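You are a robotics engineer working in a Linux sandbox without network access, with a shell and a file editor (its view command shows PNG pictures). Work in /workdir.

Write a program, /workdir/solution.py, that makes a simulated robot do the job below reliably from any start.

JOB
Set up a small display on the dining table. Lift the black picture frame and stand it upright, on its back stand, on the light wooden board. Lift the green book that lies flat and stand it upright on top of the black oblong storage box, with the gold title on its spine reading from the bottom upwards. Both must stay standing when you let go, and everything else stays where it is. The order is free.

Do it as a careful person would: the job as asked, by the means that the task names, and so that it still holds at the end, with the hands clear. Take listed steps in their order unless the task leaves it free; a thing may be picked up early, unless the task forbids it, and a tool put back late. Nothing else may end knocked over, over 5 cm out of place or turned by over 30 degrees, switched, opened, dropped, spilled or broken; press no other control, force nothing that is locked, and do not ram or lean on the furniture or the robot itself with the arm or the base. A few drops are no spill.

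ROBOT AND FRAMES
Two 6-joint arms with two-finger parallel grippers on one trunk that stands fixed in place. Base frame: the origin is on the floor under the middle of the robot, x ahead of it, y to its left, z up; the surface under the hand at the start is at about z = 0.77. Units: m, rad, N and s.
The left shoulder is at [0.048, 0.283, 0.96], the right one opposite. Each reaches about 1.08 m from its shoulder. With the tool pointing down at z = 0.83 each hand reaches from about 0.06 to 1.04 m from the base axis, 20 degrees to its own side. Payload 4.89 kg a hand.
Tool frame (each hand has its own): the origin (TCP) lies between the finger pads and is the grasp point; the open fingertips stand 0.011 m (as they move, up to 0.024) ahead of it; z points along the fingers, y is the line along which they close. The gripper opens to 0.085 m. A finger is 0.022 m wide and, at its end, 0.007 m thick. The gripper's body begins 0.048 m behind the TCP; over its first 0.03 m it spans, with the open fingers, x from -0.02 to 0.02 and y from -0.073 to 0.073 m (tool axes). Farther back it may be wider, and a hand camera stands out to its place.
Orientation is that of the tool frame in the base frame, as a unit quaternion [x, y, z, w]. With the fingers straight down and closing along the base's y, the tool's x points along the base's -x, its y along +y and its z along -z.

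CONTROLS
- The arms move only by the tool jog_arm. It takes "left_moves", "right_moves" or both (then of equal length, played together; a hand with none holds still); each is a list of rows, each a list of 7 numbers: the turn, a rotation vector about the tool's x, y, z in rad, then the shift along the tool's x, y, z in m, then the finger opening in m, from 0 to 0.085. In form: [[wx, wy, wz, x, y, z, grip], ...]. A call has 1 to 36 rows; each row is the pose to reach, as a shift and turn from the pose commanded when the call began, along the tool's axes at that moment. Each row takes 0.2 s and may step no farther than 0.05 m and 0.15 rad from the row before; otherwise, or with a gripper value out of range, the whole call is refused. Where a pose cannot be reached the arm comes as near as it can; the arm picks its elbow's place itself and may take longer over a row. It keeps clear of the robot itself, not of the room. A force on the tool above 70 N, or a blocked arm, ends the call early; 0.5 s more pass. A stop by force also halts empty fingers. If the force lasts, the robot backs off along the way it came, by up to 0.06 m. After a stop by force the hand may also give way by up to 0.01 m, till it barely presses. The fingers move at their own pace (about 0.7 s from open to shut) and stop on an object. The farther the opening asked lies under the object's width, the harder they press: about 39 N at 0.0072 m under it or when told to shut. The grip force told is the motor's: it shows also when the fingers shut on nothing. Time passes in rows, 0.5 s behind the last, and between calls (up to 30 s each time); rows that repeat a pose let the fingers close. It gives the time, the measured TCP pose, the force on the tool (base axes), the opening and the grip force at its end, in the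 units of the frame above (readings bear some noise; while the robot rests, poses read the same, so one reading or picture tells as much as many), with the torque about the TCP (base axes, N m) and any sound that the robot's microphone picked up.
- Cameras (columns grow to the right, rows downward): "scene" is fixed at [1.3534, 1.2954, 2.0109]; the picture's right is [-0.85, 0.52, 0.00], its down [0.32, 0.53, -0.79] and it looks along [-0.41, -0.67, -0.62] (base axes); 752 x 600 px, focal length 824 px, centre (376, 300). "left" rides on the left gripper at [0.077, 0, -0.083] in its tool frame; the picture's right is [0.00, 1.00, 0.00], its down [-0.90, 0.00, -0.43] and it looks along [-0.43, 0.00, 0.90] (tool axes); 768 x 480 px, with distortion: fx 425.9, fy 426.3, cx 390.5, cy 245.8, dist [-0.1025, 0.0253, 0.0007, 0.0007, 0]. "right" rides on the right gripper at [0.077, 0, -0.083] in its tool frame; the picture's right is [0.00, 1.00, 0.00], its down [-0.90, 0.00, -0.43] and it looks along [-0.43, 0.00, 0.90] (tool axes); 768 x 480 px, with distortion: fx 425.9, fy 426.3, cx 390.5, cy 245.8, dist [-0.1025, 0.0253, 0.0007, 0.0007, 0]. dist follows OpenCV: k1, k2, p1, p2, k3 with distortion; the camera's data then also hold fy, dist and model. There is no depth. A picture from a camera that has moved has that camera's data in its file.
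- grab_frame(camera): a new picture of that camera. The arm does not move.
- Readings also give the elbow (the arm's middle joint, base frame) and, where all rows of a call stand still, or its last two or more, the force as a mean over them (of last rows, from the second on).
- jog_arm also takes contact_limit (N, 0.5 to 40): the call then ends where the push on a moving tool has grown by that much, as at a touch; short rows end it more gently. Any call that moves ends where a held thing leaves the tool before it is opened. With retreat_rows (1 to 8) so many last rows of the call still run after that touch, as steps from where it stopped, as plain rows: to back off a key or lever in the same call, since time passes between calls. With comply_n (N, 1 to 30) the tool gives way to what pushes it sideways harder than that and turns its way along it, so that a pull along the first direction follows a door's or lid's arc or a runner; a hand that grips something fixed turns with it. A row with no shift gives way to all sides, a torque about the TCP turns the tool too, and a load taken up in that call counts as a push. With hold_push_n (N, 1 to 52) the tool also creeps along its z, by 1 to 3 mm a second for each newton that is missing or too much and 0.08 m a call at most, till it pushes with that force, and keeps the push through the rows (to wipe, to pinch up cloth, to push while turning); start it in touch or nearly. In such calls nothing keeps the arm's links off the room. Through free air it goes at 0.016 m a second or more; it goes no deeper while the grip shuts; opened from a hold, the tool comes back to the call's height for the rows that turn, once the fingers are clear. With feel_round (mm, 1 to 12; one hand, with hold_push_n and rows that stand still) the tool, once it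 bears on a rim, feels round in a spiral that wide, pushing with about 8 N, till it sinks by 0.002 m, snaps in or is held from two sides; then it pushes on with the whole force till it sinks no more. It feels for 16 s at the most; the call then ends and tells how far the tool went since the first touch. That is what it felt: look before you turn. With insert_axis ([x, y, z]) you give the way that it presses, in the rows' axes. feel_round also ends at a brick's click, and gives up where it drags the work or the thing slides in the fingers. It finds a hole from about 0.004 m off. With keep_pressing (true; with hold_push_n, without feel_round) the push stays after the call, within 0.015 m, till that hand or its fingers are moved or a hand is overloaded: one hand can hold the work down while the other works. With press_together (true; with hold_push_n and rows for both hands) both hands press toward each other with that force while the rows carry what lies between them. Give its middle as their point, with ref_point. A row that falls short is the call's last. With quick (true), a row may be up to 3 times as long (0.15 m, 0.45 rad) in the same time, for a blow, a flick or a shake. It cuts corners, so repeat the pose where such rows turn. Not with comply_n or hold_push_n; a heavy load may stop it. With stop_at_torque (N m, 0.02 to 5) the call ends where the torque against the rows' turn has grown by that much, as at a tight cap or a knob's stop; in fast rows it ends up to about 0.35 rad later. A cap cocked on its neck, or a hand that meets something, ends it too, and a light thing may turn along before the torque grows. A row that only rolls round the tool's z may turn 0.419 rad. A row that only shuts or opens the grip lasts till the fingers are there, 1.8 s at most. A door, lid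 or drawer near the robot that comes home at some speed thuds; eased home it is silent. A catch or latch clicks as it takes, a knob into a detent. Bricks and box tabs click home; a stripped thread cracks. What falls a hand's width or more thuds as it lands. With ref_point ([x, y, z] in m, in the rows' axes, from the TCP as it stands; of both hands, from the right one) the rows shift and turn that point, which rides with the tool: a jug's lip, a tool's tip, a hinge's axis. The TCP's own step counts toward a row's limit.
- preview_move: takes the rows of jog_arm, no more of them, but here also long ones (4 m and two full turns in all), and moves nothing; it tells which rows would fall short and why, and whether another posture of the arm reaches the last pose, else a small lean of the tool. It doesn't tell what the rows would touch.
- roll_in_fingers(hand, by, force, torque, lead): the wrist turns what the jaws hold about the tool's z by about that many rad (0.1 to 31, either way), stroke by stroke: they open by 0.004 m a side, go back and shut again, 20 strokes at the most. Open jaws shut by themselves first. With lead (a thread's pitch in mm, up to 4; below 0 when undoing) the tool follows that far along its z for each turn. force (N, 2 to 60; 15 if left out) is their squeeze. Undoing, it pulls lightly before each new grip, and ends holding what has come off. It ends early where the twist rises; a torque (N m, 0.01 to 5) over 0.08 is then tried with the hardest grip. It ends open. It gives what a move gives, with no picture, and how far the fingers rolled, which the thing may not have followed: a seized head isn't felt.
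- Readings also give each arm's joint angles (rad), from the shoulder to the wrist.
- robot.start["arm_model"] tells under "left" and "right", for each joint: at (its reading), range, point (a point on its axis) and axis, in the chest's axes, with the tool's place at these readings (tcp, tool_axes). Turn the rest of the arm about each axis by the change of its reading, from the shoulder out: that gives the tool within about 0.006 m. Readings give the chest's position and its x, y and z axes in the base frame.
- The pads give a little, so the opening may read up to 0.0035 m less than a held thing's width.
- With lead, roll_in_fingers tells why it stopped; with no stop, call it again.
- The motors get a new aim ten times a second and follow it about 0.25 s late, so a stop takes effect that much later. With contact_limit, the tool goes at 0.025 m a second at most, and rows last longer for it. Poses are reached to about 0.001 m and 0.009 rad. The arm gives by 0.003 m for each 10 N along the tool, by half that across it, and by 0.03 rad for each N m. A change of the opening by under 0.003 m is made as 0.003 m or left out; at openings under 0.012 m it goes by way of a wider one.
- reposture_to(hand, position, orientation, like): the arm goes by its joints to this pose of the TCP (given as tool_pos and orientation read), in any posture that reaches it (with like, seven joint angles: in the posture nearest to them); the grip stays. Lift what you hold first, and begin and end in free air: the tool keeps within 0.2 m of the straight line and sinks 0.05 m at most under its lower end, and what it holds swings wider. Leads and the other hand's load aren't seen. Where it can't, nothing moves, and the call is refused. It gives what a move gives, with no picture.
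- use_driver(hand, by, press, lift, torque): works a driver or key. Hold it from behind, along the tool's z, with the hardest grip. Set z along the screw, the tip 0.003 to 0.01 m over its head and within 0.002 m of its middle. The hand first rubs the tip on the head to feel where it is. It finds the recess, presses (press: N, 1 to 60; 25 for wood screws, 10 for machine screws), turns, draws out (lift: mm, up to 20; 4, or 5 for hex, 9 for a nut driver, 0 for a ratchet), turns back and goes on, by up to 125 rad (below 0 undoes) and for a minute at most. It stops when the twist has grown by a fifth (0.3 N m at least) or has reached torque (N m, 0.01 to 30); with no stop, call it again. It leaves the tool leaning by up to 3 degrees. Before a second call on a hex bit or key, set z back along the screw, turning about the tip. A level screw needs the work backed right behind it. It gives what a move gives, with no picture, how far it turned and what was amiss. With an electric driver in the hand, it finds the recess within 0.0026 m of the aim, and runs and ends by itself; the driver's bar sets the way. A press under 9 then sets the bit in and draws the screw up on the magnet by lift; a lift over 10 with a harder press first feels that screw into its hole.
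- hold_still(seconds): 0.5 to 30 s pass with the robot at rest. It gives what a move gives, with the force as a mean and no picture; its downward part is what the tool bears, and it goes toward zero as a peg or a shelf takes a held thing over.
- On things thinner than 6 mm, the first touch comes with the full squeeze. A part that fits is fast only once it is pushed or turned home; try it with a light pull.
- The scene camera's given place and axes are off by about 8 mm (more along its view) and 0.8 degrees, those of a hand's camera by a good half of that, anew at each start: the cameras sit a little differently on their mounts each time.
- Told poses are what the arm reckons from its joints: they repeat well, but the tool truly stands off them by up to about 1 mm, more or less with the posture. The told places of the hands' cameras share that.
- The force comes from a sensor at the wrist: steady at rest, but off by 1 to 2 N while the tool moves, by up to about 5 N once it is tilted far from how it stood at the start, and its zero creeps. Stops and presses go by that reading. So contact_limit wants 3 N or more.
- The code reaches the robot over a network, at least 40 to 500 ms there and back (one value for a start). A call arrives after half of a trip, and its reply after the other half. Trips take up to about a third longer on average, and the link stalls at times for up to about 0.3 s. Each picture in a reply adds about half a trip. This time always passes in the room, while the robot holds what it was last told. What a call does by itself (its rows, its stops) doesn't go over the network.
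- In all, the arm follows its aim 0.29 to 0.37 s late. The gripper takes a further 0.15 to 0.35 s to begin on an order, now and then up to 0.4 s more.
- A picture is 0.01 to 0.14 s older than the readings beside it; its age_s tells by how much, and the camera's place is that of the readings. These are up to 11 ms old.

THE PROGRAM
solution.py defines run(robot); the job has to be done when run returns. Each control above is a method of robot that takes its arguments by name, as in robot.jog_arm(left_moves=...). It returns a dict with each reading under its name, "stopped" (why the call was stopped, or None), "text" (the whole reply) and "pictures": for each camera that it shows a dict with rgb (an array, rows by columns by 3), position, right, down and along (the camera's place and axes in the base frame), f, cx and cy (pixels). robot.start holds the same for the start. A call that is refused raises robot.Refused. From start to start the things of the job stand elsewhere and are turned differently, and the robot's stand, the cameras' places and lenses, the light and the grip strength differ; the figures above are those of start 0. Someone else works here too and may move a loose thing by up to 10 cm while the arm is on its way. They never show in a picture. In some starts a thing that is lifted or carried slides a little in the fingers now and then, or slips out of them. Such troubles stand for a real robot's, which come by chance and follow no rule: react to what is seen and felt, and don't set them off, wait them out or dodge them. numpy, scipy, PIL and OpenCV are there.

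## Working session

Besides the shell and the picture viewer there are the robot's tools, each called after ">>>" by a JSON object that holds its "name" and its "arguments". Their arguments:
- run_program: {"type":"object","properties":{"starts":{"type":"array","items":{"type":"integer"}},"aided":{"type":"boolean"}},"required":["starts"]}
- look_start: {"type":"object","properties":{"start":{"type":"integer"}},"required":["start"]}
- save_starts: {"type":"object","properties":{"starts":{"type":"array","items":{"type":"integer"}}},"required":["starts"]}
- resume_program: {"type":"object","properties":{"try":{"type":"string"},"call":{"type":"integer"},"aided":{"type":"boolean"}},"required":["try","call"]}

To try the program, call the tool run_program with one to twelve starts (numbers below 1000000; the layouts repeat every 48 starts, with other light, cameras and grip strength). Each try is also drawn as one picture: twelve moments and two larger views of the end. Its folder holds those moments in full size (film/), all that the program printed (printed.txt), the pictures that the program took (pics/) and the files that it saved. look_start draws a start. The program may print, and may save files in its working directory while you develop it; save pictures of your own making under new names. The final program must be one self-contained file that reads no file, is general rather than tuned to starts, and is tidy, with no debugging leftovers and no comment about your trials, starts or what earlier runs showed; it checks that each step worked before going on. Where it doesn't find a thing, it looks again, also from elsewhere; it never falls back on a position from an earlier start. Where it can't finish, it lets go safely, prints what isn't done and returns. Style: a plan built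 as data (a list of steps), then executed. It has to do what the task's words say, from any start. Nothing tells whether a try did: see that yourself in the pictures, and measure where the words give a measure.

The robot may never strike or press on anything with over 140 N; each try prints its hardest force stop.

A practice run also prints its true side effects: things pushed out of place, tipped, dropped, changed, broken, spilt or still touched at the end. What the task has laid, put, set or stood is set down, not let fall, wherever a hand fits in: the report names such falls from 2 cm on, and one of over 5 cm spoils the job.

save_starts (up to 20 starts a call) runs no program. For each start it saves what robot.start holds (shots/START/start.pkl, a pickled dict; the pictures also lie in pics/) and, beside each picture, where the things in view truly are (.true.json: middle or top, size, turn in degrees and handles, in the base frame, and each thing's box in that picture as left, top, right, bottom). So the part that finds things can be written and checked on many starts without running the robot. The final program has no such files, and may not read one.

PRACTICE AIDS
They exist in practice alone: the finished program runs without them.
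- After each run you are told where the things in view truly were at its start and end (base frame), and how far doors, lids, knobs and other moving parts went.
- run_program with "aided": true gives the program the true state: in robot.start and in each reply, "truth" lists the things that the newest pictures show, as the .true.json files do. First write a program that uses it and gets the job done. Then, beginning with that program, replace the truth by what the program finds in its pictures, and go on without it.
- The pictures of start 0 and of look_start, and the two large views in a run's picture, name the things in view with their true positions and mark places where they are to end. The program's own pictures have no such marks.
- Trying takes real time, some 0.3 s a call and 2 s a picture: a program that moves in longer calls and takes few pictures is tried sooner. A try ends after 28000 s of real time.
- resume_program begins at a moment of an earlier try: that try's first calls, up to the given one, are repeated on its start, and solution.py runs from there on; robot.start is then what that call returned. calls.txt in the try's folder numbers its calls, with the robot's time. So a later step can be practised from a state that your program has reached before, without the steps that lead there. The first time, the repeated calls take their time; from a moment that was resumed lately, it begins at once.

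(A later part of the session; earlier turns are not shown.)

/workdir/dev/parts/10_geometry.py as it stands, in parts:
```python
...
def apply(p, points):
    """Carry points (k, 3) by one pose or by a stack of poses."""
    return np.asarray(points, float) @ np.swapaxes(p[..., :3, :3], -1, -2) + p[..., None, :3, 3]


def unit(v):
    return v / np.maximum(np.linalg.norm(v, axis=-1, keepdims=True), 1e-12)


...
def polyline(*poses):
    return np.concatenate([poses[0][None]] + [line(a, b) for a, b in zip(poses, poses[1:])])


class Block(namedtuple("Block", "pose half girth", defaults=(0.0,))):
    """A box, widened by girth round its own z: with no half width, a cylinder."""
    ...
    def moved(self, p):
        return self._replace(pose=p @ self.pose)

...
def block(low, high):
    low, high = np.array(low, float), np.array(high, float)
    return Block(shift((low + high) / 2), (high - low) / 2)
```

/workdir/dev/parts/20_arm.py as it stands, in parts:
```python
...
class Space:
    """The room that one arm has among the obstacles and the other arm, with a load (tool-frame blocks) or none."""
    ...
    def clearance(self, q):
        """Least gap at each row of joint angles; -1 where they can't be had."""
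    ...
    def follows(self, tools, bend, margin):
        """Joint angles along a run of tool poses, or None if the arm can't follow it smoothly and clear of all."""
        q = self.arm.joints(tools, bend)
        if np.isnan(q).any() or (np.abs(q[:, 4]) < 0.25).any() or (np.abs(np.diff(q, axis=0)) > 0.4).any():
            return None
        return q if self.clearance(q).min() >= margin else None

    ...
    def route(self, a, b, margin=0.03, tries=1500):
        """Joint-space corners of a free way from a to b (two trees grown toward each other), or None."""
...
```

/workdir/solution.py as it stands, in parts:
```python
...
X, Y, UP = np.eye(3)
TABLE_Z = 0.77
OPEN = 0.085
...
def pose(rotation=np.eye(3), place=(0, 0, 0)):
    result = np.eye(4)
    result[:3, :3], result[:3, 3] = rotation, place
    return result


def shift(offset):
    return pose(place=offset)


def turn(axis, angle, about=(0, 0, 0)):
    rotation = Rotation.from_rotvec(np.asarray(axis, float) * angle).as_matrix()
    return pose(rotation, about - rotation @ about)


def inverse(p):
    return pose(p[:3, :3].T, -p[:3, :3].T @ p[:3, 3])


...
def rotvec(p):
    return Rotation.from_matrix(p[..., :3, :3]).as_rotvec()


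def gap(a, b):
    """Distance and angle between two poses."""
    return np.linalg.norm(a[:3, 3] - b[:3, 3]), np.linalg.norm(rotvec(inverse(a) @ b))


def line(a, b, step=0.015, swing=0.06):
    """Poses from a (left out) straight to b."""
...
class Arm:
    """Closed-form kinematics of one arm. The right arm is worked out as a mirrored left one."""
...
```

View /workdir/runs/003_start5/film.png

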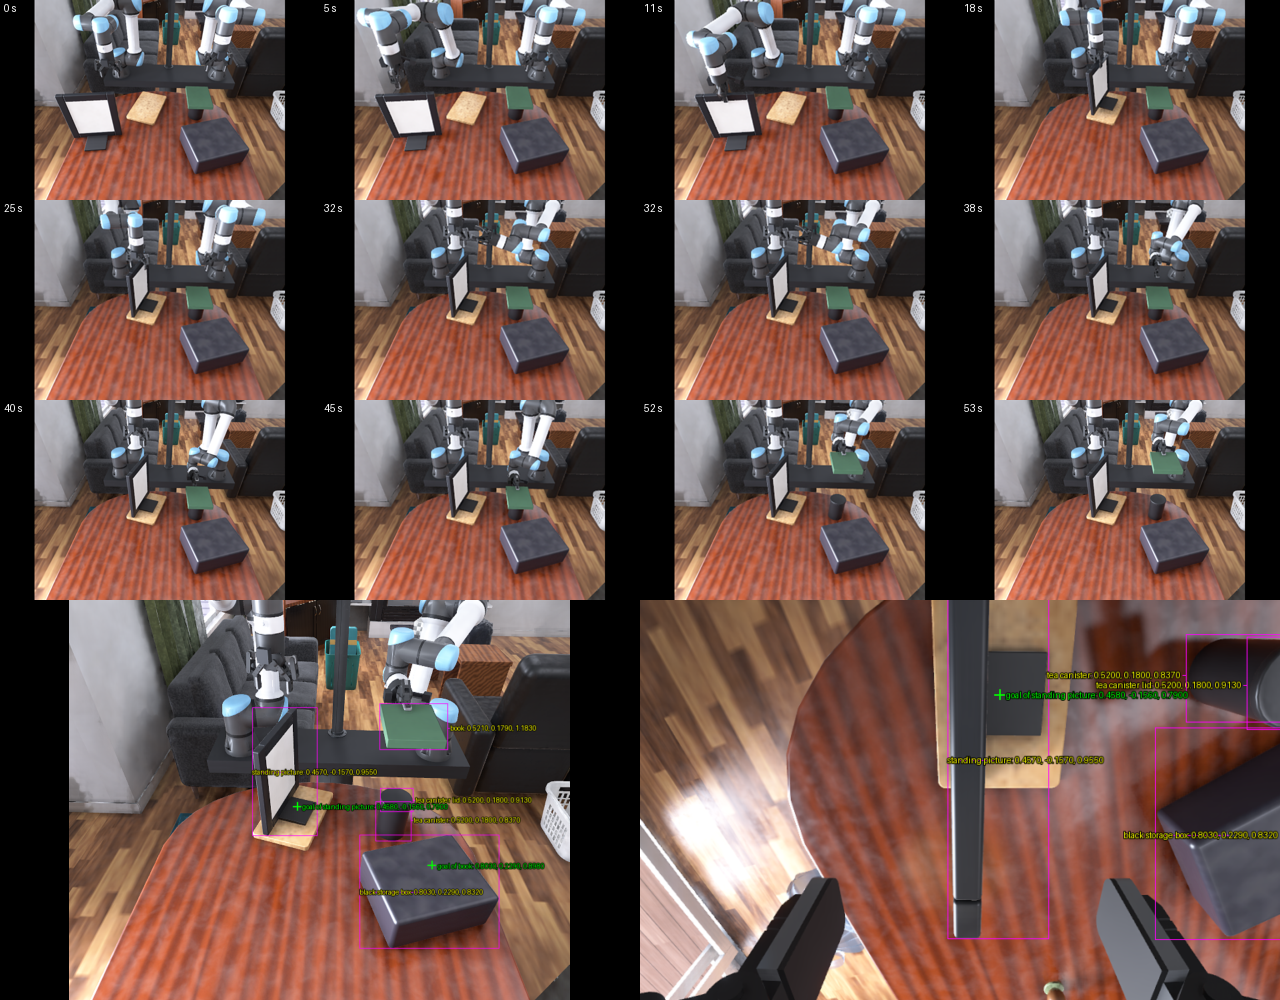

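```bash
cd /workdir; df -h . | tail -1; cat > dev/parts/30_rig.py <<'E'
# ---------------------------------------------------------------- moving the robot

Pace = namedtuple("Pace", "step swing")
BRISK, CARRY, GENTLE = Pace(0.04, 0.12), Pace(0.022, 0.08), Pace(0.01, 0.04)


class Trouble(Exception):
    """A step did not work out; the message says how."""


class Rig:
    """The robot with its latest readings, moved along paths of joint angles."""

    def __init__(self, robot):
        self.robot, self.reading = robot, robot.start
        self.arms = {hand: Arm(hand, robot.start) for hand in ("left", "right")}
        self.opening = dict.fromkeys(self.arms, OPEN)

    def tool(self, hand):
        return pose(Rotation.from_quat(self.reading[hand + "_orientation"]).as_matrix(),
                    self.reading[hand + "_tool_pos"])

    def joints(self, hand):
        return np.delete(self.reading[hand + "_joint angles"], 2)

    def bend(self, hand):
        return 1 if self.joints(hand)[4] > 0 else -1

    def width(self, hand):
        return self.reading[hand + "_gripper_width"]

    def spheres(self, hand):
        _, centres, radii, _ = self.arms[hand].spheres(self.joints(hand), self.width(hand))
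        return centres[0], radii

    def _jog(self, hand, tools, openings=None, **options):
        relative = inverse(self.tool(hand)) @ tools
        if openings is None:
            openings = np.full(len(tools), self.opening[hand])
        rows = np.column_stack([rotvec(relative), relative[:, :3, 3], openings])
        self.reading = self.robot.jog_arm(**{hand + "_moves": rows.tolist()}, **options)
        return self.reading["stopped"]

    def follow(self, hand, q, pace, **options):
        """Run along joint angles, easing in and out. Returns why it stopped early, or None."""
        arm = self.arms[hand]
        q = np.vstack([self.joints(hand), q])
        q = np.vstack([q[:1]] + [np.linspace(a, b, int(np.abs(b - a).max() / 0.02) + 2)[1:] for a, b in zip(q, q[1:])])
        tools = arm.tool(q)
        steps = np.linalg.inv(tools[:-1]) @ tools[1:]
        rows = np.max([np.linalg.norm(steps[:, :3, 3], axis=1) / pace.step,
                       np.linalg.norm(rotvec(steps), axis=1) / pace.swing,
                       np.abs(np.diff(q, axis=0)).max(1) / (1.3 * pace.swing)], 0)
        clock = np.concatenate([[0], np.cumsum(rows + 1e-6)])
        begin = 0.0
        while begin < clock[-1]:
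            end = clock[-1]
            if end - begin > 32:
                # A call must not end where the wrist is straight: there its way on is ambiguous.
                ends = clock[(clock > begin + 8) & (clock < min(begin + 32, end - 4)) & (np.abs(q[:, 4]) > 0.35)]
                end = ends[-1] if len(ends) else begin + 32
            count = int(np.ceil(end - begin)) + 2
            speed = np.minimum(np.minimum(np.arange(1, count + 1), np.arange(count, 0, -1)) / 3, 1)
            moments = begin + (end - begin) * np.cumsum(speed) / speed.sum()
            aims = np.column_stack([np.interp(moments, clock, angle) for angle in q.T])
            stopped = self._jog(hand, arm.tool(aims), **options)
            if stopped:
                return stopped
            if np.abs(self.joints(hand) - aims[-1]).max() > 0.25 or gap(self.tool(hand), arm.tool(aims[-1]))[0] > 0.015:
                return "the arm left its way"
            begin = end
        return None

    def go(self, hand, q, pace, **options):
        stopped = self.follow(hand, q, pace, **options)
        if stopped:
            raise Trouble(f"the {hand} arm stopped: {stopped}")

    def straight(self, hand, tool):
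        """Joint angles along a straight way from here to a tool pose."""
        q = self.arms[hand].joints(line(self.tool(hand), tool), self.bend(hand))
        if np.isnan(q).any():
            raise Trouble(f"the {hand} arm can't reach there")
        return q

    def set_fingers(self, hand, opening, rows=1):
        """Bring the fingers to an opening, spread over so many rows, and let them settle."""
        ramp = np.linspace(self.width(hand), opening, rows + 1)[1:]
        self.opening[hand] = opening
        openings = np.clip(np.concatenate([ramp, [opening] * 2]), 0, OPEN)
        self._jog(hand, np.tile(self.tool(hand), (len(openings), 1, 1)), openings)

    def feel(self, hand):
        """The steady force on the tool."""
        self.reading = self.robot.hold_still(seconds=0.5)
        return np.array(self.reading.get(hand + "_mean force", self.reading[hand + "_force"]))

E
cat > dev/exp2.py <<'E'
np.set_printoptions(precision=3,suppress=True,linewidth=170)
def tr(rep,n):
    return next((t for t in rep['truth'] if t['name']==n),None)
def show(r,h,tag):
    l=r.reading; print(tag,l['clock'],l['stopped'],'p',l[h+'_tool_pos'],'F',l[h+'_force'],'T',l[h+'_wrist_torque'],'w',l[h+'_gripper_width'],l[h+'_grasp_force'])
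def pinch(place, slant, roll):
    z = np.array([np.sin(slant),0,-np.cos(slant)]); y = roll*Y
    return pose(np.stack([np.cross(y,z), y, z],1), place)
def run(robot):
    st=robot.start; r=Rig(robot); h='right'
    def to(P,pace=BRISK,**k): return r.follow(h,r.straight(h,P),pace,**k)
    def getF():
        f=tr(robot.grab_frame(camera='scene'),'standing picture'); print('   truth',f)
        return shift(f['centre'][:2]+[TABLE_Z])@turn(UP,np.radians(f['yaw']))@shift((0,-0.05,0))
    to(shift((0,0,0.1))@r.tool(h))
    for off in (0.04,0.07,0.10,0.125):
        F=getF(); G=F@pinch((off,0,0.31),0,1)
        to(shift((0,0,0.07))@G); to(G); r.set_fingers(h,0,4); r.feel(h); show(r,h,f'closed {off}')
        print(to(shift((0,0,0.03))@G,GENTLE)); r.feel(h); show(r,h,'lifted'); getF()
        r.reading=robot.hold_still(seconds=4); show(r,h,'later'); getF()
        print(to(G,GENTLE)); show(r,h,'down'); r.set_fingers(h,OPEN,6); to(shift((0,0,0.07))@G)
E
cat dev/parts/[123]0*.py dev/exp2.py > solution.py
```

```text
/dev/vda        252G  1.6G   80G   2% /
```

>>> {"name": "run_program", "arguments": {"starts": [23,29], "aided": true}}

```text
start 23: the program ran to its end; ended at 102 s after 53 calls; force stops 0; side effects: none; picture: runs/004_start23/film.png
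truly, at the start (base frame, m): standing picture middle [0.749, -0.362, 0.935], turned -75.0 degrees; board top [0.406, -0.072, 0.79], turned -60.0 degrees; book middle [0.47, 0.23, 0.933], turned -179.0 degrees; black storage box middle [0.85, 0.377, 0.832], turned 101.0 degrees; tea canister middle [0.47, 0.23, 0.837], turned 180.0 degrees
truly, at the end (base frame, m): standing picture middle [0.749, -0.368, 0.935], turned -75.0 degrees; board top [0.406, -0.072, 0.79], turned -60.0 degrees; book middle [0.47, 0.23, 0.933], turned -179.0 degrees; black storage box middle [0.85, 0.377, 0.832], turned 101.0 degrees; tea canister middle [0.47, 0.23, 0.837], turned 180.0 degrees
ot_top_z': [0.77, 1.1]}
closed 0.07 35.9 None p [0.7188, -0.4434, 1.0801] F [-0.4, -0.2, 0.4] T [0.0, -0.13, 0.06] w 0.022 27.1
None
lifted 39.1 None p [0.7187, -0.4441, 1.1117] F [-0.2, -1.9, -2.1] T [-0.08, -0.15, -0.05] w 0.022 27.0
   truth {'name': 'standing picture', 'centre': [0.755, -0.383, 0.953], 'size': [0.29, 0.122, 0.33], 'yaw': -75.0, 'tilt': 8, 'foot_top_z': [0.77, 1.136]}
later 44.1 None p [0.7187, -0.4441, 1.1116] F [-0.1, -1.9, -1.7] T [-0.06, -0.1, -0.04] w 0.022 27.2
   truth {'name': 'standing picture', 'centre': [0.755, -0.383, 0.953], 'size': [0.29, 0.122, 0.33], 'yaw': -75.0, 'tilt': 8, 'foot_top_z': [0.77, 1.136]}
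None
down 46.5 None p [0.7187, -0.4439, 1.0853] F [0.2, -1.2, 10.9] T [0.18, 0.06, -0.04] w 0.022 27.2
   truth {'name': 'standing picture', 'centre': [0.749, -0.365, 0.935], 'size': [0.29, 0.122, 0.33], 'yaw': -75.0, 'tilt': 0, 'foot_top_z': [0.77, 1.1]}
closed 0.1 60.6 None p [0.7261, -0.4745, 1.0804] F [0.2, -0.5, 0.2] T [0.04, -0.01, 0.01] w 0.022 27.4
None
lifted 63.8 None p [0.7268, -0.4749, 1.1099] F [-0.1, -0.1, -5.4] T [-0.14, -0.13, -0.05] w 0.022 27.3
   truth {'name': 'standing picture', 'centre': [0.752, -0.382, 0.952], 'size': [0.29, 0.122, 0.33], 'yaw': -75.0, 'tilt': 7, 'foot_top_z': [0.769, 1.134]}
later 68.7 None p [0.7268, -0.4749, 1.1099] F [-0.1, -0.1, -5.3] T [-0.14, -0.11, -0.06] w 0.022 26.7
   truth {'name': 'standing picture', 'centre': [0.752, -0.382, 0.952], 'size': [0.29, 0.122, 0.33], 'yaw': -75.0, 'tilt': 7, 'foot_top_z': [0.769, 1.134]}
None
down 70.9 None p [0.7267, -0.4752, 1.0823] F [-0.1, -2.9, 0.7] T [0.21, 0.0, 0.01] w 0.022 26.6
   truth {'name': 'standing picture', 'centre': [0.749, -0.367, 0.935], 'size': [0.29, 0.122, 0.33], 'yaw': -75.0, 'tilt': 0, 'foot_top_z': [0.77, 1.1]}
closed 0.125 85.7 None p [0.733, -0.501, 1.0804] F [0.0, -0.8, 1.1] T [0.1, -0.06, 0.0] w 0.022 27.4
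None
lifted 88.9 None p [0.7333, -0.5011, 1.1098] F [-0.1, -1.1, -3.7] T [-0.19, -0.04, 0.02] w 0.022 27.8
   truth {'name': 'standing picture', 'centre': [0.752, -0.382, 0.95], 'size': [0.29, 0.122, 0.33], 'yaw': -75.0, 'tilt': 7, 'foot_top_z': [0.77, 1.131]}
later 93.9 None p [0.7333, -0.5011, 1.1098] F [-0.1, -1.1, -3.6] T [-0.18, -0.09, 0.0] w 0.022 27.2
   truth {'name': 'standing picture', 'centre': [0.752, -0.382, 0.95], 'size': [0.29, 0.122, 0.33], 'yaw': -75.0, 'tilt': 7, 'foot_top_z': [0.77, 1.131]}
None
down 96.2 None p [0.7327, -0.5014, 1.0813] F [0.8, -2.9, 0.2] T [0.16, 0.02, -0.03] w 0.022 27.3

start 29: the program ran to its end; ended at 109 s after 53 calls; force stops 0; side effects: none; picture: runs/004_start29/film.png
truly, at the start (base frame, m): standing picture middle [0.797, -0.348, 0.935], turned -83.0 degrees; board top [0.492, -0.369, 0.79], turned 176.0 degrees; book middle [0.52, 0.18, 0.933], turned -179.0 degrees; black storage box middle [0.866, 0.31, 0.832], turned -156.0 degrees; wooden board middle [0.492, -0.369, 0.78], turned 176.0 degrees; tea canister middle [0.52, 0.18, 0.837], turned 180.0 degrees
truly, at the end (base frame, m): standing picture middle [0.797, -0.354, 0.935], turned -83.0 degrees; board top [0.492, -0.369, 0.79], turned 176.0 degrees; book middle [0.52, 0.18, 0.933], turned -179.0 degrees; black storage box middle [0.866, 0.31, 0.832], turned -156.0 degrees; tea canister middle [0.52, 0.18, 0.837], turned 180.0 degrees
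.77, 1.1]}
closed 0.07 37.7 None p [0.7564, -0.4226, 1.0794] F [-0.1, 0.2, 0.3] T [-0.02, -0.07, 0.01] w 0.0218 37.0
None
lifted 41.2 None p [0.7578, -0.423, 1.1095] F [-0.6, 0.1, -7.1] T [-0.4, -0.12, -0.02] w 0.0218 36.8
   truth {'name': 'standing picture', 'centre': [0.8, -0.361, 0.958], 'size': [0.29, 0.122, 0.33], 'yaw': -83.0, 'tilt': 6, 'foot_top_z': [0.778, 1.138]}
later 46.5 None p [0.7578, -0.423, 1.1095] F [-0.5, 0.2, -7.2] T [-0.41, -0.11, -0.02] w 0.0218 36.9
   truth {'name': 'standing picture', 'centre': [0.8, -0.362, 0.957], 'size': [0.29, 0.122, 0.33], 'yaw': -83.0, 'tilt': 6, 'foot_top_z': [0.777, 1.138]}
None
down 49.1 None p [0.7565, -0.4229, 1.0836] F [0.2, -3.3, 1.8] T [0.33, -0.03, -0.03] w 0.0218 36.5
   truth {'name': 'standing picture', 'centre': [0.798, -0.351, 0.935], 'size': [0.29, 0.122, 0.33], 'yaw': -83.0, 'tilt': 0, 'foot_top_z': [0.77, 1.1]}
closed 0.1 64.1 None p [0.7606, -0.4557, 1.0797] F [0.0, -0.1, 0.2] T [0.03, 0.0, 0.02] w 0.0218 37.0
None
lifted 67.6 None p [0.7615, -0.4569, 1.1098] F [-0.3, 0.0, -6.0] T [-0.32, -0.12, -0.02] w 0.0218 36.5
   truth {'name': 'standing picture', 'centre': [0.799, -0.369, 0.952], 'size': [0.29, 0.122, 0.33], 'yaw': -83.0, 'tilt': 8, 'foot_top_z': [0.769, 1.135]}
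later 72.9 None p [0.7615, -0.4569, 1.1098] F [-0.2, -0.3, -5.8] T [-0.26, -0.11, -0.02] w 0.0218 36.5
   truth {'name': 'standing picture', 'centre': [0.799, -0.369, 0.952], 'size': [0.29, 0.122, 0.33], 'yaw': -83.0, 'tilt': 8, 'foot_top_z': [0.769, 1.135]}
None
down 75.7 None p [0.7601, -0.4567, 1.0817] F [0.2, -0.6, -2.8] T [0.11, -0.08, 0.0] w 0.0218 36.6
   truth {'name': 'standing picture', 'centre': [0.797, -0.353, 0.935], 'size': [0.29, 0.122, 0.33], 'yaw': -83.0, 'tilt': 0, 'foot_top_z': [0.77, 1.1]}
closed 0.125 90.6 None p [0.7629, -0.4831, 1.0802] F [-0.2, -0.1, 0.5] T [0.01, -0.06, 0.0] w 0.0218 37.0
None
lifted 94.0 None p [0.7625, -0.4834, 1.1095] F [-0.3, 0.4, -5.6] T [-0.38, -0.08, -0.02] w 0.0218 36.6
   truth {'name': 'standing picture', 'centre': [0.798, -0.368, 0.95], 'size': [0.29, 0.122, 0.33], 'yaw': -83.0, 'tilt': 7, 'foot_top_z': [0.769, 1.131]}
later 99.3 None p [0.7625, -0.4834, 1.1095] F [-0.2, 0.7, -5.3] T [-0.38, -0.05, -0.02] w 0.0218 36.6
   truth {'name': 'standing picture', 'centre': [0.798, -0.368, 0.95], 'size': [0.29, 0.122, 0.33], 'yaw': -83.0, 'tilt': 7, 'foot_top_z': [0.769, 1.131]}
None
down 102.0 None p [0.7626, -0.4836, 1.0819] F [-0.2, -3.0, 0.9] T [0.37, 0.01, 0.06] w 0.0218 37.1
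```

```bash
cd /workdir; head -9 runs/004_start23/printed.txt | cut -c1-200;  head -9 runs/004_start29/printed.txt | cut -c1-200; cat runs/004_start23/calls.txt | head -14
```

```text
   truth {'name': 'standing picture', 'centre': [0.749, -0.362, 0.935], 'size': [0.29, 0.122, 0.33], 'yaw': -75.0, 'tilt': 0, 'foot_top_z': [0.77, 1.1]}
closed 0.04 11.7 None p [0.7103, -0.4141, 1.0803] F [-0.3, -0.2, 0.8] T [0.02, -0.03, -0.01] w 0.022 27.8
None
lifted 14.8 None p [0.7117, -0.4133, 1.1094] F [-0.4, -0.8, -7.3] T [-0.12, -0.08, -0.02] w 0.022 27.0
   truth {'name': 'standing picture', 'centre': [0.751, -0.368, 0.962], 'size': [0.29, 0.122, 0.33], 'yaw': -75.0, 'tilt': 3, 'foot_top_z': [0.789, 1.134]}
later 19.8 None p [0.7117, -0.4133, 1.1094] F [-0.1, -1.0, -7.3] T [-0.09, -0.05, -0.02] w 0.022 27.7
   truth {'name': 'standing picture', 'centre': [0.751, -0.369, 0.961], 'size': [0.29, 0.122, 0.33], 'yaw': -75.0, 'tilt': 3, 'foot_top_z': [0.788, 1.135]}
None
down 21.9 None p [0.7106, -0.4135, 1.0825] F [0.4, -1.5, -0.5] T [0.09, 0.02, -0.01] w 0.022 27.0
   truth {'name': 'standing picture', 'centre': [0.797, -0.348, 0.935], 'size': [0.29, 0.122, 0.33], 'yaw': -83.0, 'tilt': 0, 'foot_top_z': [0.77, 1.1]}
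closed 0.04 12.9 None p [0.7524, -0.3941, 1.0804] F [-0.3, 0.0, 0.0] T [-0.03, -0.04, 0.01] w 0.0218 36.6
None
lifted 16.3 None p [0.7523, -0.3944, 1.1095] F [-0.3, -0.5, -7.0] T [-0.21, -0.05, -0.01] w 0.0218 36.6
   truth {'name': 'standing picture', 'centre': [0.798, -0.349, 0.964], 'size': [0.29, 0.122, 0.33], 'yaw': -83.0, 'tilt': 0, 'foot_top_z': [0.799, 1.13]}
later 21.6 None p [0.7523, -0.3944, 1.1095] F [-0.3, -0.4, -7.1] T [-0.22, -0.05, -0.01] w 0.0218 36.3
   truth {'name': 'standing picture', 'centre': [0.798, -0.349, 0.964], 'size': [0.29, 0.122, 0.33], 'yaw': -83.0, 'tilt': 0, 'foot_top_z': [0.799, 1.13]}
None
down 24.4 None p [0.7525, -0.3933, 1.0807] F [-0.4, 0.5, -5.0] T [-0.28, -0.06, -0.01] w 0.0218 36.4
1 1.9 s jog_arm
2 2.2 s grab_frame
3 5.8 s jog_arm
4 7.5 s jog_arm
5 10.5 s jog_arm
6 11.7 s hold_still
7 13.6 s jog_arm
8 14.8 s hold_still
9 15.0 s grab_frame
10 19.8 s hold_still
11 19.9 s grab_frame
12 21.9 s jog_arm
13 26.4 s jog_arm
14 28.0 s jog_arm
```

```bash
cd /workdir; cat > dev/parts/15_things.py <<'E'
# ---------------------------------------------------------------- the things
# Each has its origin in the middle of its underside as it stands, z up, x along its width.
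# The frame's back stand points along its +y. The book's title reads along its +z.

FRAME_HEIGHT, FRAME_DEPTH, FRAME_THICK = 0.33, 0.122, 0.022
BOOK_HEIGHT, BOOK_THICK = 0.2, 0.026
BOARD_TOP, BOX_TOP, CANISTER_TOP = 0.02, 0.125, 0.15
SHAPES = {
    "frame": [block((-0.145, -FRAME_THICK / 2, 0), (0.145, FRAME_THICK / 2, FRAME_HEIGHT)),
              block((-0.05, FRAME_THICK / 2, 0), (0.05, FRAME_DEPTH - FRAME_THICK / 2, 0.008))],
    "book": [block((-0.075, -BOOK_THICK / 2, 0), (0.075, BOOK_THICK / 2, BOOK_HEIGHT))],
    "board": [block((-0.15, -0.1, 0), (0.15, 0.1, BOARD_TOP))],
    "box": [block((-0.145, -0.12, 0), (0.145, 0.12, BOX_TOP))],
    "canister": [Block(shift(UP * CANISTER_TOP / 2), UP * CANISTER_TOP / 2, 0.05)],
}
# Other furniture stands beside the table, so the arms keep out of there.
BESIDE_TABLE = [block((0.62, 0.6, 0), (2, 2, 1.07)), block((0.35, 0.74, 0), (2, 2, 1.4)),
                block((-1, -2, 0), (2, -0.95, 2.5))]


def solids(world, without=()):
    return [part.moved(place) for name, place in world.items() if name not in without for part in SHAPES[name]]


def corners(name, place):
    return apply(place, np.concatenate([part.corners() for part in SHAPES[name]]))


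def middle(name, place):
    return (place @ SHAPES[name][0].pose)[:3, 3]


def heading(place):
    return np.arctan2(place[1, 0], place[0, 0])


def standing(x, y, z, yaw):
    return shift((x, y, z)) @ turn(UP, yaw)


def wrap(angle):
    return (angle + np.pi) % (2 * np.pi) - np.pi

E
cat > dev/parts/40_plans.py <<'E'
# ---------------------------------------------------------------- planning the handling

GRIP_DEPTH = 0.021
BACK_OFF = 0.07
HOVER = 0.03
MARGIN = 0.012

# enter: joint angles from the waiting pose to the thing; tip: those that tilt it, the fingers narrowed round it;
# grip: the tool's pose in the thing's frame once the fingers are shut.
Pick = namedtuple("Pick", "key bend enter narrow tip grip")


def pinch(place, slant, roll):
    """Tool pose that closes across a thing's y and points down its z, slanted toward its x."""
    y, z = roll * Y, np.sin(slant) * X - np.cos(slant) * UP
    return pose(np.stack([np.cross(y, z), y, z], 1), place)


def top_grips(height):
    """Grips over the middle of the top edge: from anywhere else a thing would swivel between the pads."""
    for slant in (0, 10, -10, 20, -20, 30, -30, 37, -37):
        for roll in (1, -1):
            if abs(slant) <= 20 or roll * slant < 0:
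                yield (slant, roll), pinch(UP * (height - GRIP_DEPTH), np.radians(slant), roll)


def backed(tool, distance=BACK_OFF):
    return tool @ shift((0, 0, -distance))


def raised(tool, height):
    return shift(UP * height) @ tool


def straddling_width(tool):
    """Opening at which fingers that lean across the frame's top bar are just clear of it (tool in its frame)."""
    for opening in np.arange(FRAME_THICK, OPEN, 0.002):
        tip = 0.024 - 0.013 * (opening / OPEN) ** 2
        pads = apply(tool, list(itertools.product((-0.011, 0.011), (-opening / 2, opening / 2),
                                                  np.linspace(-0.045, tip, 16))))
        pads = pads[pads[:, 2] < FRAME_HEIGHT]
        if np.abs(pads[:, 1]).min() > FRAME_THICK / 2 + 0.003:
            return opening
    return None


class Planner:
    """Ways for one hand to take and place one thing, in the world as last seen."""

    def __init__(self, rig, world, hand, name):
        self.rig, self.world, self.hand, self.name = rig, world, hand, name
        self.arm = rig.arms[hand]
        self.other = rig.spheres("left" if hand == "right" else "right")

    def space(self, without=(), grip=None, rule=None):
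        if grip is None:
            return Space(self.arm, solids(self.world, without) + BESIDE_TABLE, self.other)
        load = [part.moved(inverse(grip)) for part in SHAPES[self.name]]
        return Space(self.arm, solids(self.world, (self.name,) + without) + BESIDE_TABLE, self.other, 0.025, load, rule)

    def plain_pick(self, key, grip, bend, back_off=BACK_OFF):
        tool = self.world[self.name] @ grip
        enter = self.space((self.name,)).follows(polyline(backed(tool, back_off), tool), bend, MARGIN)
        return None if enter is None else Pick(key, bend, enter, None, None, grip)

    def leaves(self, tool, bend):
        """Joint angles that take the open hand off a thing which it has set down, or None."""
        homeward = unit((self.arm.base * self.arm.mirror - tool[:3, 3]) * (1, 1, 0))
        for up, back in ((BACK_OFF, 0), (0.045, 0)):
            clear = backed(tool, up / -tool[2, 2])
            way = self.space((self.name,)).follows(
                polyline(tool, clear, shift(0.05 * homeward + 0.015 * UP) @ clear), bend, MARGIN)
            if way is not None:
                return way
        return None

    # The frame.

    def tipping_pick(self, key, grip, lean):
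        """For a frame too far off for an upright hand: straddle its top bar leaning, then tip it toward the robot."""
        frame = self.world["frame"]
        side = np.sign((self.arm.base * self.arm.mirror - frame[:3, 3]) @ frame[:3, 1])
        edge = Y * (FRAME_DEPTH - FRAME_THICK / 2 if side > 0 else -FRAME_THICK / 2)
        leaning = turn(X, -side * lean, grip[:3, 3]) @ grip
        narrow = straddling_width(leaning)
        space = self.space(("frame",))
        waiting = raised(backed(frame @ leaning, 0.05), 0.03)
        enter = space.follows(polyline(waiting, frame @ leaning), 1, MARGIN)
        if narrow is None or enter is None:
            return
        for tilt in np.radians(np.arange(5, 31, 3)):
            tools = [frame @ turn(X, -side * tilt * t, edge) @ turn(X, -side * lean * (1 - t), grip[:3, 3]) @ grip
                     for t in np.linspace(0, 1, 25)]
            tip = space.follows(np.array(tools), 1, MARGIN)
            if tip is not None:
                yield Pick(key, 1, enter, narrow, tip, grip)

    def frame_picks(self):
        options = [(lean, key, grip) for lean in (0, 10, 18, 26, 34, 42) for key, grip in top_grips(FRAME_HEIGHT)]
        for lean, key, grip in sorted(options, key=lambda o: 2 * o[0] + 20 * (o[0] > 0) + abs(o[1][0])):
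            if lean:
                yield from self.tipping_pick(key + (lean,), grip, np.radians(lean))
            elif pick := self.plain_pick(key + (0,), grip, 1):
                yield pick

    def frame_goals(self):
        centred = shift((0, FRAME_THICK / 2 - FRAME_DEPTH / 2, BOARD_TOP))
        return [self.world["board"] @ turn(UP, half_turn) @ centred for half_turn in (0, np.pi)]

    def frame_carry(self, tool, grip, tries=40):
        """From the tool's pose with the frame in it: joint angles to just over the board, and the frame's goal."""
        frame = tool @ inverse(grip)
        space, rng = self.space(grip=grip), np.random.default_rng(0)
        lowest = corners("frame", frame)[:, 2].min()
        lifted = raised(tool, max(0.0, TABLE_Z + BOARD_TOP + HOVER - lowest))
        lift = self.space(("frame",)).follows(polyline(tool, lifted), 1, MARGIN)
        if lift is None:
            return None
        margin = min(0.025, space.clearance(lift[-1])[0] - 0.003)
        ends = []
        for goal in self.frame_goals():
            down = self.space(("frame",)).follows(polyline(raised(goal @ grip, HOVER), goal @ grip), 1, MARGIN)
            if down is not None and self.leaves(goal @ grip, 1) is not None:
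                # Of the two ways round, only one stays within the range of the last joint.
                short = wrap(heading(goal) - heading(frame))
                ends += [(goal, swing) for swing in (short, short - np.sign(short) * 2 * np.pi) if abs(swing) < 4.8]
        ends.sort(key=lambda end: abs(end[1]))
        here = np.append(tool[:2, 3] - grip[0, 3] * frame[:2, 0], heading(frame))
        for attempt, (goal, swing) in itertools.product(range(tries), ends):
            there = np.append(goal[:2, 3], here[2] + swing)
            # It is drawn in before it is turned, so that it sweeps nothing that stands farther out on the table.
            first, last = here + (there - here) * (0.35, 0.35, 0), here + (there - here) * (1, 1, 1)
            height = TABLE_Z + BOARD_TOP + HOVER + (0.17 if attempt > 0.7 * tries else 0)
            if attempt:
                first[:2] += rng.normal(0, 0.06, 2)
                last[:2] += rng.normal(0, 0.1, 2)
                first[0], last[0] = min(first[0], max(here[0] - 0.08, 0.8)), min(last[0], 0.85)
            stations = [standing(x, y, height, yaw) @ grip for x, y, yaw in np.linspace(first, last, 4)]
            over = raised(goal @ grip, height - goal[2, 3])
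            way = space.follows(polyline(lifted, *stations, over, raised(goal @ grip, HOVER)), 1,
                                min(margin, 0.025 if attempt < tries / 2 else MARGIN))
            if way is not None:
                return np.vstack([lift, way]), goal
        return None

    def frame_plan(self):
        for pick in itertools.islice(self.frame_picks(), 30):
            tool = self.arm.tool((pick.enter if pick.tip is None else pick.tip)[-1])
            if self.frame_carry(tool, pick.grip, 14):
                return pick
        return None

E
cat > dev/lib.py <<'E'
import sys,pickle,glob,json,time
import numpy as np
np.set_printoptions(precision=3,suppress=True,linewidth=170)
def load(maxn=99):
    src=''.join(open(f).read() for f in sorted(glob.glob('/workdir/dev/parts/*.py')) if int(f.split('/')[-1][:2])<=maxn)
    open('/workdir/dev/_all.py','w').write(src)
    import importlib; sys.path.insert(0,'/workdir/dev'); return importlib.import_module('_all')
def truth(i):
    T={}
    for c in ['scene','left','right']:
        for t in json.load(open(f'/workdir/shots/{i}/pics/000_{c}.true.json'))['things']: T[t['name']]=t
    return T
def world_of(m,T):
    W={}
    for n,t in T.items():
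        a=np.radians(t['yaw'])
        if n=='standing picture': W['frame']=m.standing(*t['centre'][:2],t['foot_top_z'][0],a)@m.shift((0,-0.05,0))
        if n=='board': W['board']=m.standing(*t['top'][:2],0.77,a)
        if n=='black storage box': W['box']=m.standing(*t['centre'][:2],0.77,a)
        if n=='tea canister': W['canister']=m.standing(*t['centre'][:2],0.77,0)
        if n=='book':
            if t['tilt']>45: W['book']=m.shift(t['centre'])@m.pose(np.array([[0,0,-1],[1,0,0],[0,-1,0.]]))@m.shift((0,0,-0.1))
            else: W['book']=m.shift(t['centre'])@m.turn(m.UP,a+np.pi/2)@m.shift((0,0,-0.1))
    return W
class FakeRobot:
    def __init__(s,i): s.start=pickle.load(open(f'/workdir/shots/{i}/start.pkl','rb'))
def setq(m,rig,h,q):
    from scipy.spatial.transform import Rotation
    T=rig.arms[h].tool(q); rig.reading=dict(rig.reading); rig.reading[h+'_joint angles']=np.insert(q,2,0); rig.reading[h+'_tool_pos']=T[:3,3]; rig.reading[h+'_orientation']=Rotation.from_matrix(T[:3,:3]).as_quat()
E
cat > dev/t2.py <<'E'
import sys; sys.path.insert(0,'/workdir/dev')
from lib import *
m=load(40)
for i in range(36):
    rig=m.Rig(FakeRobot(i)); W=world_of(m,truth(i))
    setq(m,rig,'left',np.array([-0.1,-0.4,1.3,1.1,1.57,0]))
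    P=m.Planner(rig,W,'right','frame'); t=time.time(); p=P.frame_plan()
    if p is None: print(i,'none',len(list(P.frame_picks())),time.time()-t); continue
    tool=P.arm.tool((p.enter if p.tip is None else p.tip)[-1]); way,goal=P.frame_carry(tool,p.grip,14)
    F=tool@m.inverse(p.grip)
    print(i,p.key,p.narrow,'tilt %.0f'%np.degrees(np.arccos(min(1,F[2,2]))),'q3min %.2f'%min(way[:,2].min(),p.enter[:,2].min()),len(way),'zmax %.2f'%P.arm.tool(way)[:,2,3].max(),'%.1fs'%(time.time()-t))
E
python3 dev/t2.py
```

```text
0 (-30, 1, 0) None tilt 0 q3min 0.38 36 zmax 1.13 0.1s
1 (10, 1, 0) None tilt 0 q3min 0.45 39 zmax 1.13 0.1s
2 (0, 1, 10) 0.03800000000000001 tilt 5 q3min 0.51 31 zmax 1.13 0.1s
3 (-20, 1, 0) None tilt 0 q3min 0.65 65 zmax 1.13 0.2s
4 (-20, 1, 34) 0.062000000000000034 tilt 20 q3min 0.19 54 zmax 1.15 0.2s
5 (0, 1, 0) None tilt 0 q3min 1.10 38 zmax 1.13 0.1s
6 (0, 1, 18) 0.04400000000000002 tilt 8 q3min 0.39 48 zmax 1.14 0.1s
7 (0, 1, 10) 0.03800000000000001 tilt 5 q3min 0.16 39 zmax 1.13 0.1s
8 (0, 1, 18) 0.04400000000000002 tilt 8 q3min 0.52 26 zmax 1.13 0.1s
9 (10, 1, 0) None tilt 0 q3min 0.41 35 zmax 1.13 0.1s
10 (37, -1, 34) 0.062000000000000034 tilt 17 q3min 0.21 47 zmax 1.15 0.1s
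11 (30, -1, 18) 0.04600000000000002 tilt 11 q3min 0.24 36 zmax 1.14 0.1s
12 (0, 1, 0) None tilt 0 q3min 0.64 56 zmax 1.13 0.1s
13 (10, 1, 0) None tilt 0 q3min 0.25 56 zmax 1.13 0.1s
14 (-30, 1, 0) None tilt 0 q3min 0.27 40 zmax 1.13 0.1s
15 (0, 1, 0) None tilt 0 q3min 1.25 26 zmax 1.13 0.0s
16 (37, -1, 34) 0.062000000000000034 tilt 23 q3min 0.23 72 zmax 1.13 0.3s
17 (-37, 1, 10) 0.03800000000000001 tilt 5 q3min 0.26 49 zmax 1.13 0.1s
18 none 46 0.4048042297363281
19 (0, 1, 0) None tilt 0 q3min 0.23 35 zmax 1.13 0.1s
20 (0, 1, 0) None tilt 0 q3min 0.47 40 zmax 1.13 0.1s
21 (0, 1, 26) 0.052000000000000025 tilt 14 q3min 0.50 32 zmax 1.15 0.1s
22 (20, 1, 0) None tilt 0 q3min 0.48 44 zmax 1.13 0.1s
23 (0, 1, 0) None tilt 0 q3min 1.17 40 zmax 1.13 0.1s
24 (-10, 1, 34) 0.06000000000000003 tilt 17 q3min 0.22 40 zmax 1.13 0.2s
25 (0, 1, 0) None tilt 0 q3min 0.99 36 zmax 1.13 0.1s
26 (0, 1, 0) None tilt 0 q3min 0.99 39 zmax 1.13 0.1s
27 (20, 1, 0) None tilt 0 q3min 0.41 45 zmax 1.13 0.1s
28 (0, 1, 0) None tilt 0 q3min 0.91 36 zmax 1.13 0.1s
29 (0, 1, 0) None tilt 0 q3min 0.98 39 zmax 1.13 0.1s
30 (0, 1, 0) None tilt 0 q3min 1.02 35 zmax 1.13 0.1s
31 (-10, 1, 0) None tilt 0 q3min 0.61 40 zmax 1.13 0.1s
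32 (0, 1, 0) None tilt 0 q3min 0.34 31 zmax 1.13 0.1s
33 (0, 1, 0) None tilt 0 q3min 0.69 30 zmax 1.13 0.1s
34 (0, 1, 10) 0.03800000000000001 tilt 5 q3min 0.33 30 zmax 1.14 0.1s
35 (0, 1, 34) 0.05800000000000003 tilt 17 q3min 0.53 36 zmax 1.15 0.1s
```

```bash
cd /workdir; cat >> dev/parts/40_plans.py <<'E'
    # The book. Its width is kept level on the way, so that its weight never twists it between the pads.

    def book_goals(self, grip):
        """Upright places on the box, the most central and square ones first, with what each costs."""
        box = self.world["box"]
        x, y, yaw = np.meshgrid(np.arange(-0.1, 0.101, 0.02), np.arange(-0.08, 0.081, 0.02),
                                np.radians(np.arange(0, 360, 15)))
        x, y, yaw = x.ravel(), y.ravel(), yaw.ravel()
        (long, short, _), (wide, thick, _) = SHAPES["box"][0].half, SHAPES["book"][0].half
        cos, sin = np.abs(np.cos(yaw)), np.abs(np.sin(yaw))
        rim = np.minimum(long - np.abs(x) - wide * cos - thick * sin, short - np.abs(y) - wide * sin - thick * cos)
        cost = np.hypot(x, y) + 0.015 * (cos * sin > 0.01) + 3 * np.maximum(0.04 - rim, 0)
        goals = np.tile(np.eye(4), (len(x), 1, 1))
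        goals[:, :3, :3] = Rotation.from_rotvec(np.outer(yaw, UP)).as_matrix()
        goals[:, :3, 3] = np.column_stack([x, y, np.full(len(x), BOX_TOP)])
        goals = box @ goals
        elbow = self.arm.joints(raised(goals @ grip, HOVER + 0.02), 1)[:, 2]
        cost += 0.1 * np.maximum(0.45 - elbow, 0)
        usable = np.flatnonzero((rim > 0.022) & ~np.isnan(elbow))
        return [(cost[i], goals[i]) for i in usable[np.argsort(cost[usable])]]

    @staticmethod
    def attitude(tool, grip):
        """The gripped book as (x, y, z of the grip, heading of its width, its tilt about that)."""
        book = tool @ inverse(grip)
        unturned = turn(UP, -heading(book)) @ book
        return np.append(tool[:3, 3], [heading(book), np.arctan2(unturned[2, 1], unturned[2, 2])])

    @staticmethod
    def level_way(grip, *attitudes):
        hold = pose(grip[:3, :3])
        counts = [int(np.abs((b - a) / (0.015, 0.015, 0.015, 0.05, 0.05)).max()) + 2 for a, b in zip(attitudes, attitudes[1:])]
        return np.array([standing(*a[:4]) @ turn(X, a[4]) @ hold
                         for a in np.vstack([np.linspace(a, b, n) for a, b, n in zip(attitudes, attitudes[1:], counts)])])

    def wrist_flip(self, tool, grip, rng):
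        """A flat book is reached with the wrist bent back. One try at joint angles that bring the wrist over."""
        space = self.space(grip=grip)
        start = self.arm.joints(tool[None], -1)[0]
        q1, q2, q3 = rng.uniform((-0.45, -0.45, 1.5), (0.35, 0.35, 2.4))
        q = np.linspace((q1, q2, q3, q2 + q3 - np.pi / 2, -0.8, start[5]),
                        (q1, q2, q3, q2 + q3, 0.8, start[5] - np.pi / 2), 40)
        for _ in range(4):
            slope = [(self.arm.tool(q + nudge * np.eye(6)[5]) @ inverse(grip))[:, 2, 0] for nudge in (0, 1e-3)]
            q[:, 5] -= np.clip(1e-3 * slope[0] / (slope[1] - slope[0]), -0.5, 0.5)
        if (q < self.arm.low).any() or (q > self.arm.high).any() or np.abs(np.diff(q, axis=0)).max() > 0.15:
            return None
        if space.clearance(q).min() < 0.035:
            return None
        here, there = self.attitude(tool, grip), self.attitude(self.arm.tool(q[0]), grip)
        there[3] = here[3] + wrap(there[3] - here[3])
        way = space.follows(self.level_way(grip, here, there), -1, min(0.03, space.clearance(start)[0] - 0.003))
        return None if way is None or np.abs(way[-1] - q[0]).max() > 0.15 else np.vstack([way, q[1:]])

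    def book_approach(self, tool, grip, goals, margin=0.025):
        """Joint angles from a tool pose (wrist bent forward) to just over the first goal that can be had."""
        space, here = self.space(grip=grip), self.attitude(tool, grip)
        margin = min(margin, space.clearance(self.arm.joints(tool[None], 1))[0] - 0.003)
        cheapest = goals[0][0] if goals else 0
        ranked = sorted(goals[:60], key=lambda g: g[0] + 0.012 * abs(wrap(heading(g[1]) - here[3])))
        for cost, goal in ranked[:8]:
            there = self.attitude(raised(goal @ grip, HOVER), grip)
            there[3] = here[3] + wrap(there[3] - here[3])
            hanging = here + (there - here) * (0.5, 0.5, 0, 0.5, 1)
            hanging[2] = max(there[2] + 0.03, min(here[2], there[2] + 0.1))
            if cost > cheapest + 0.04 or self.leaves(goal @ grip, 1) is None:
                continue
            for stations in ([hanging], []) if abs(here[4]) > 0.2 else ([], [hanging]):
                way = space.follows(self.level_way(grip, here, *stations, there), 1, margin)
                if way is not None:
                    return way, goal
        return None

    def book_carry(self, tool, grip, bend, tries=150):
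        """From the tool's pose with the book in it: joint angles to just over the box, and the book's goal."""
        lifted, goals = raised(tool, 0.04), self.book_goals(grip)
        lift = self.space(("book",)).follows(polyline(tool, lifted), bend, 0.005)
        if lift is None or not goals:
            return None
        if bend > 0:
            found = self.book_approach(lifted, grip, goals)
            return found and (np.vstack([lift, found[0]]), found[1])
        rng = np.random.default_rng(0)
        flips = itertools.islice(filter(lambda q: q is not None, (self.wrist_flip(lifted, grip, rng) for _ in range(tries))), 12)
        for flip in sorted(flips, key=self.effort):
            if found := self.book_approach(self.arm.tool(flip[-1]), grip, goals):
                return np.vstack([lift, flip, found[0]]), found[1]
        return None

    def effort(self, q):
        """Low for a way that stays low, ends near the box and keeps well clear of everything."""
        places = self.arm.tool(q)[:, :3, 3]
        return (2 * places[:, 2].max() + np.linalg.norm(places[-1, :2] - self.world["box"][:2, 3])
                - 2 * min(0.08, self.space(("book",)).clearance(q[-40:]).min()))

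    def book_plan(self):
        bend = 1 if self.world["book"][2, 2] > 0.9 else -1
        picks = []
        for key, grip in top_grips(BOOK_HEIGHT):
            pick, goals = self.plain_pick(key, grip, bend, 0.055), self.book_goals(grip)
            if pick and goals:
                tight = max(0.0, 0.04 - self.space(("book", "canister")).clearance(pick.enter).min())
                picks.append((goals[0][0] + 0.0005 * abs(key[0]) + tight, pick))
        for _, pick in sorted(picks, key=lambda p: p[0]):
            if self.book_carry(self.world["book"] @ pick.grip, pick.grip, bend):
                return pick
        return None

E
cat > dev/t3.py <<'E'
import sys; sys.path.insert(0,'/workdir/dev')
from lib import *
m=load(40)
for i in range(0,36):
    rig=m.Rig(FakeRobot(i)); W=world_of(m,truth(i))
    setq(m,rig,'right',np.array([-0.1,-0.4,1.3,1.1,1.57,0]))
    W['frame']=W['board']@m.shift((0,-0.05,0.02))
    P=m.Planner(rig,W,'left','book'); t=time.time(); p=P.book_plan()
    if p is None: print(i,'none',time.time()-t); continue
    tool=P.arm.tool(p.enter[-1]); way,goal=P.book_carry(tool,p.grip,-1)
    B=P.arm.tool(way)@m.inverse(p.grip)
    rel=m.inverse(W['box'])@goal
    t1=time.time(); r=P.space().route(rig.joints('left'),p.enter[0])
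    print(i,p.key,'off',rel[:2,3],'%.0f'%np.degrees(m.heading(rel)),'q3min %.2f'%way[:,2].min(),len(way),'jump %.2f'%np.abs(np.diff(way,axis=0)).max(),'zmax %.2f'%P.arm.tool(way)[:,2,3].max(),'lvl %.3f'%np.abs(B[:,2,0]).max(),'%.1fs'%(t1-t), r and len(r),'%.1f'%(time.time()-t1))
E
python3 dev/t3.py
```

```text
0 none 3.721683979034424
1 none 5.724678039550781
2 none 2.6173110008239746
3 none 5.878568172454834
4 none 3.7132561206817627
5 none 4.430047988891602
6 none 3.2524564266204834
7 none 3.871399402618408
8 none 2.412571668624878
9 none 2.9207944869995117
10 none 2.5804381370544434
11 none 3.1561086177825928
12 none 3.1989922523498535
13 none 3.4127554893493652
14 none 1.724076271057129
15 none 3.445204257965088
16 none 2.738119125366211
17 none 4.559165000915527
18 none 4.958226442337036
19 none 5.1435253620147705
20 none 5.377762794494629
21 none 2.693758726119995
22 none 3.528672456741333
23 none 2.3146116733551025
24 none 2.0507190227508545
25 none 2.5915777683258057
26 none 3.4449446201324463
27 none 2.5750250816345215
28 none 4.1106932163238525
29 none 3.797111988067627
30 none 2.6519649028778076
31 none 4.494380712509155
32 none 3.6627652645111084
33 none 2.63631534576416
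34 none 3.5463478565216064
35 none 3.4330294132232666
```

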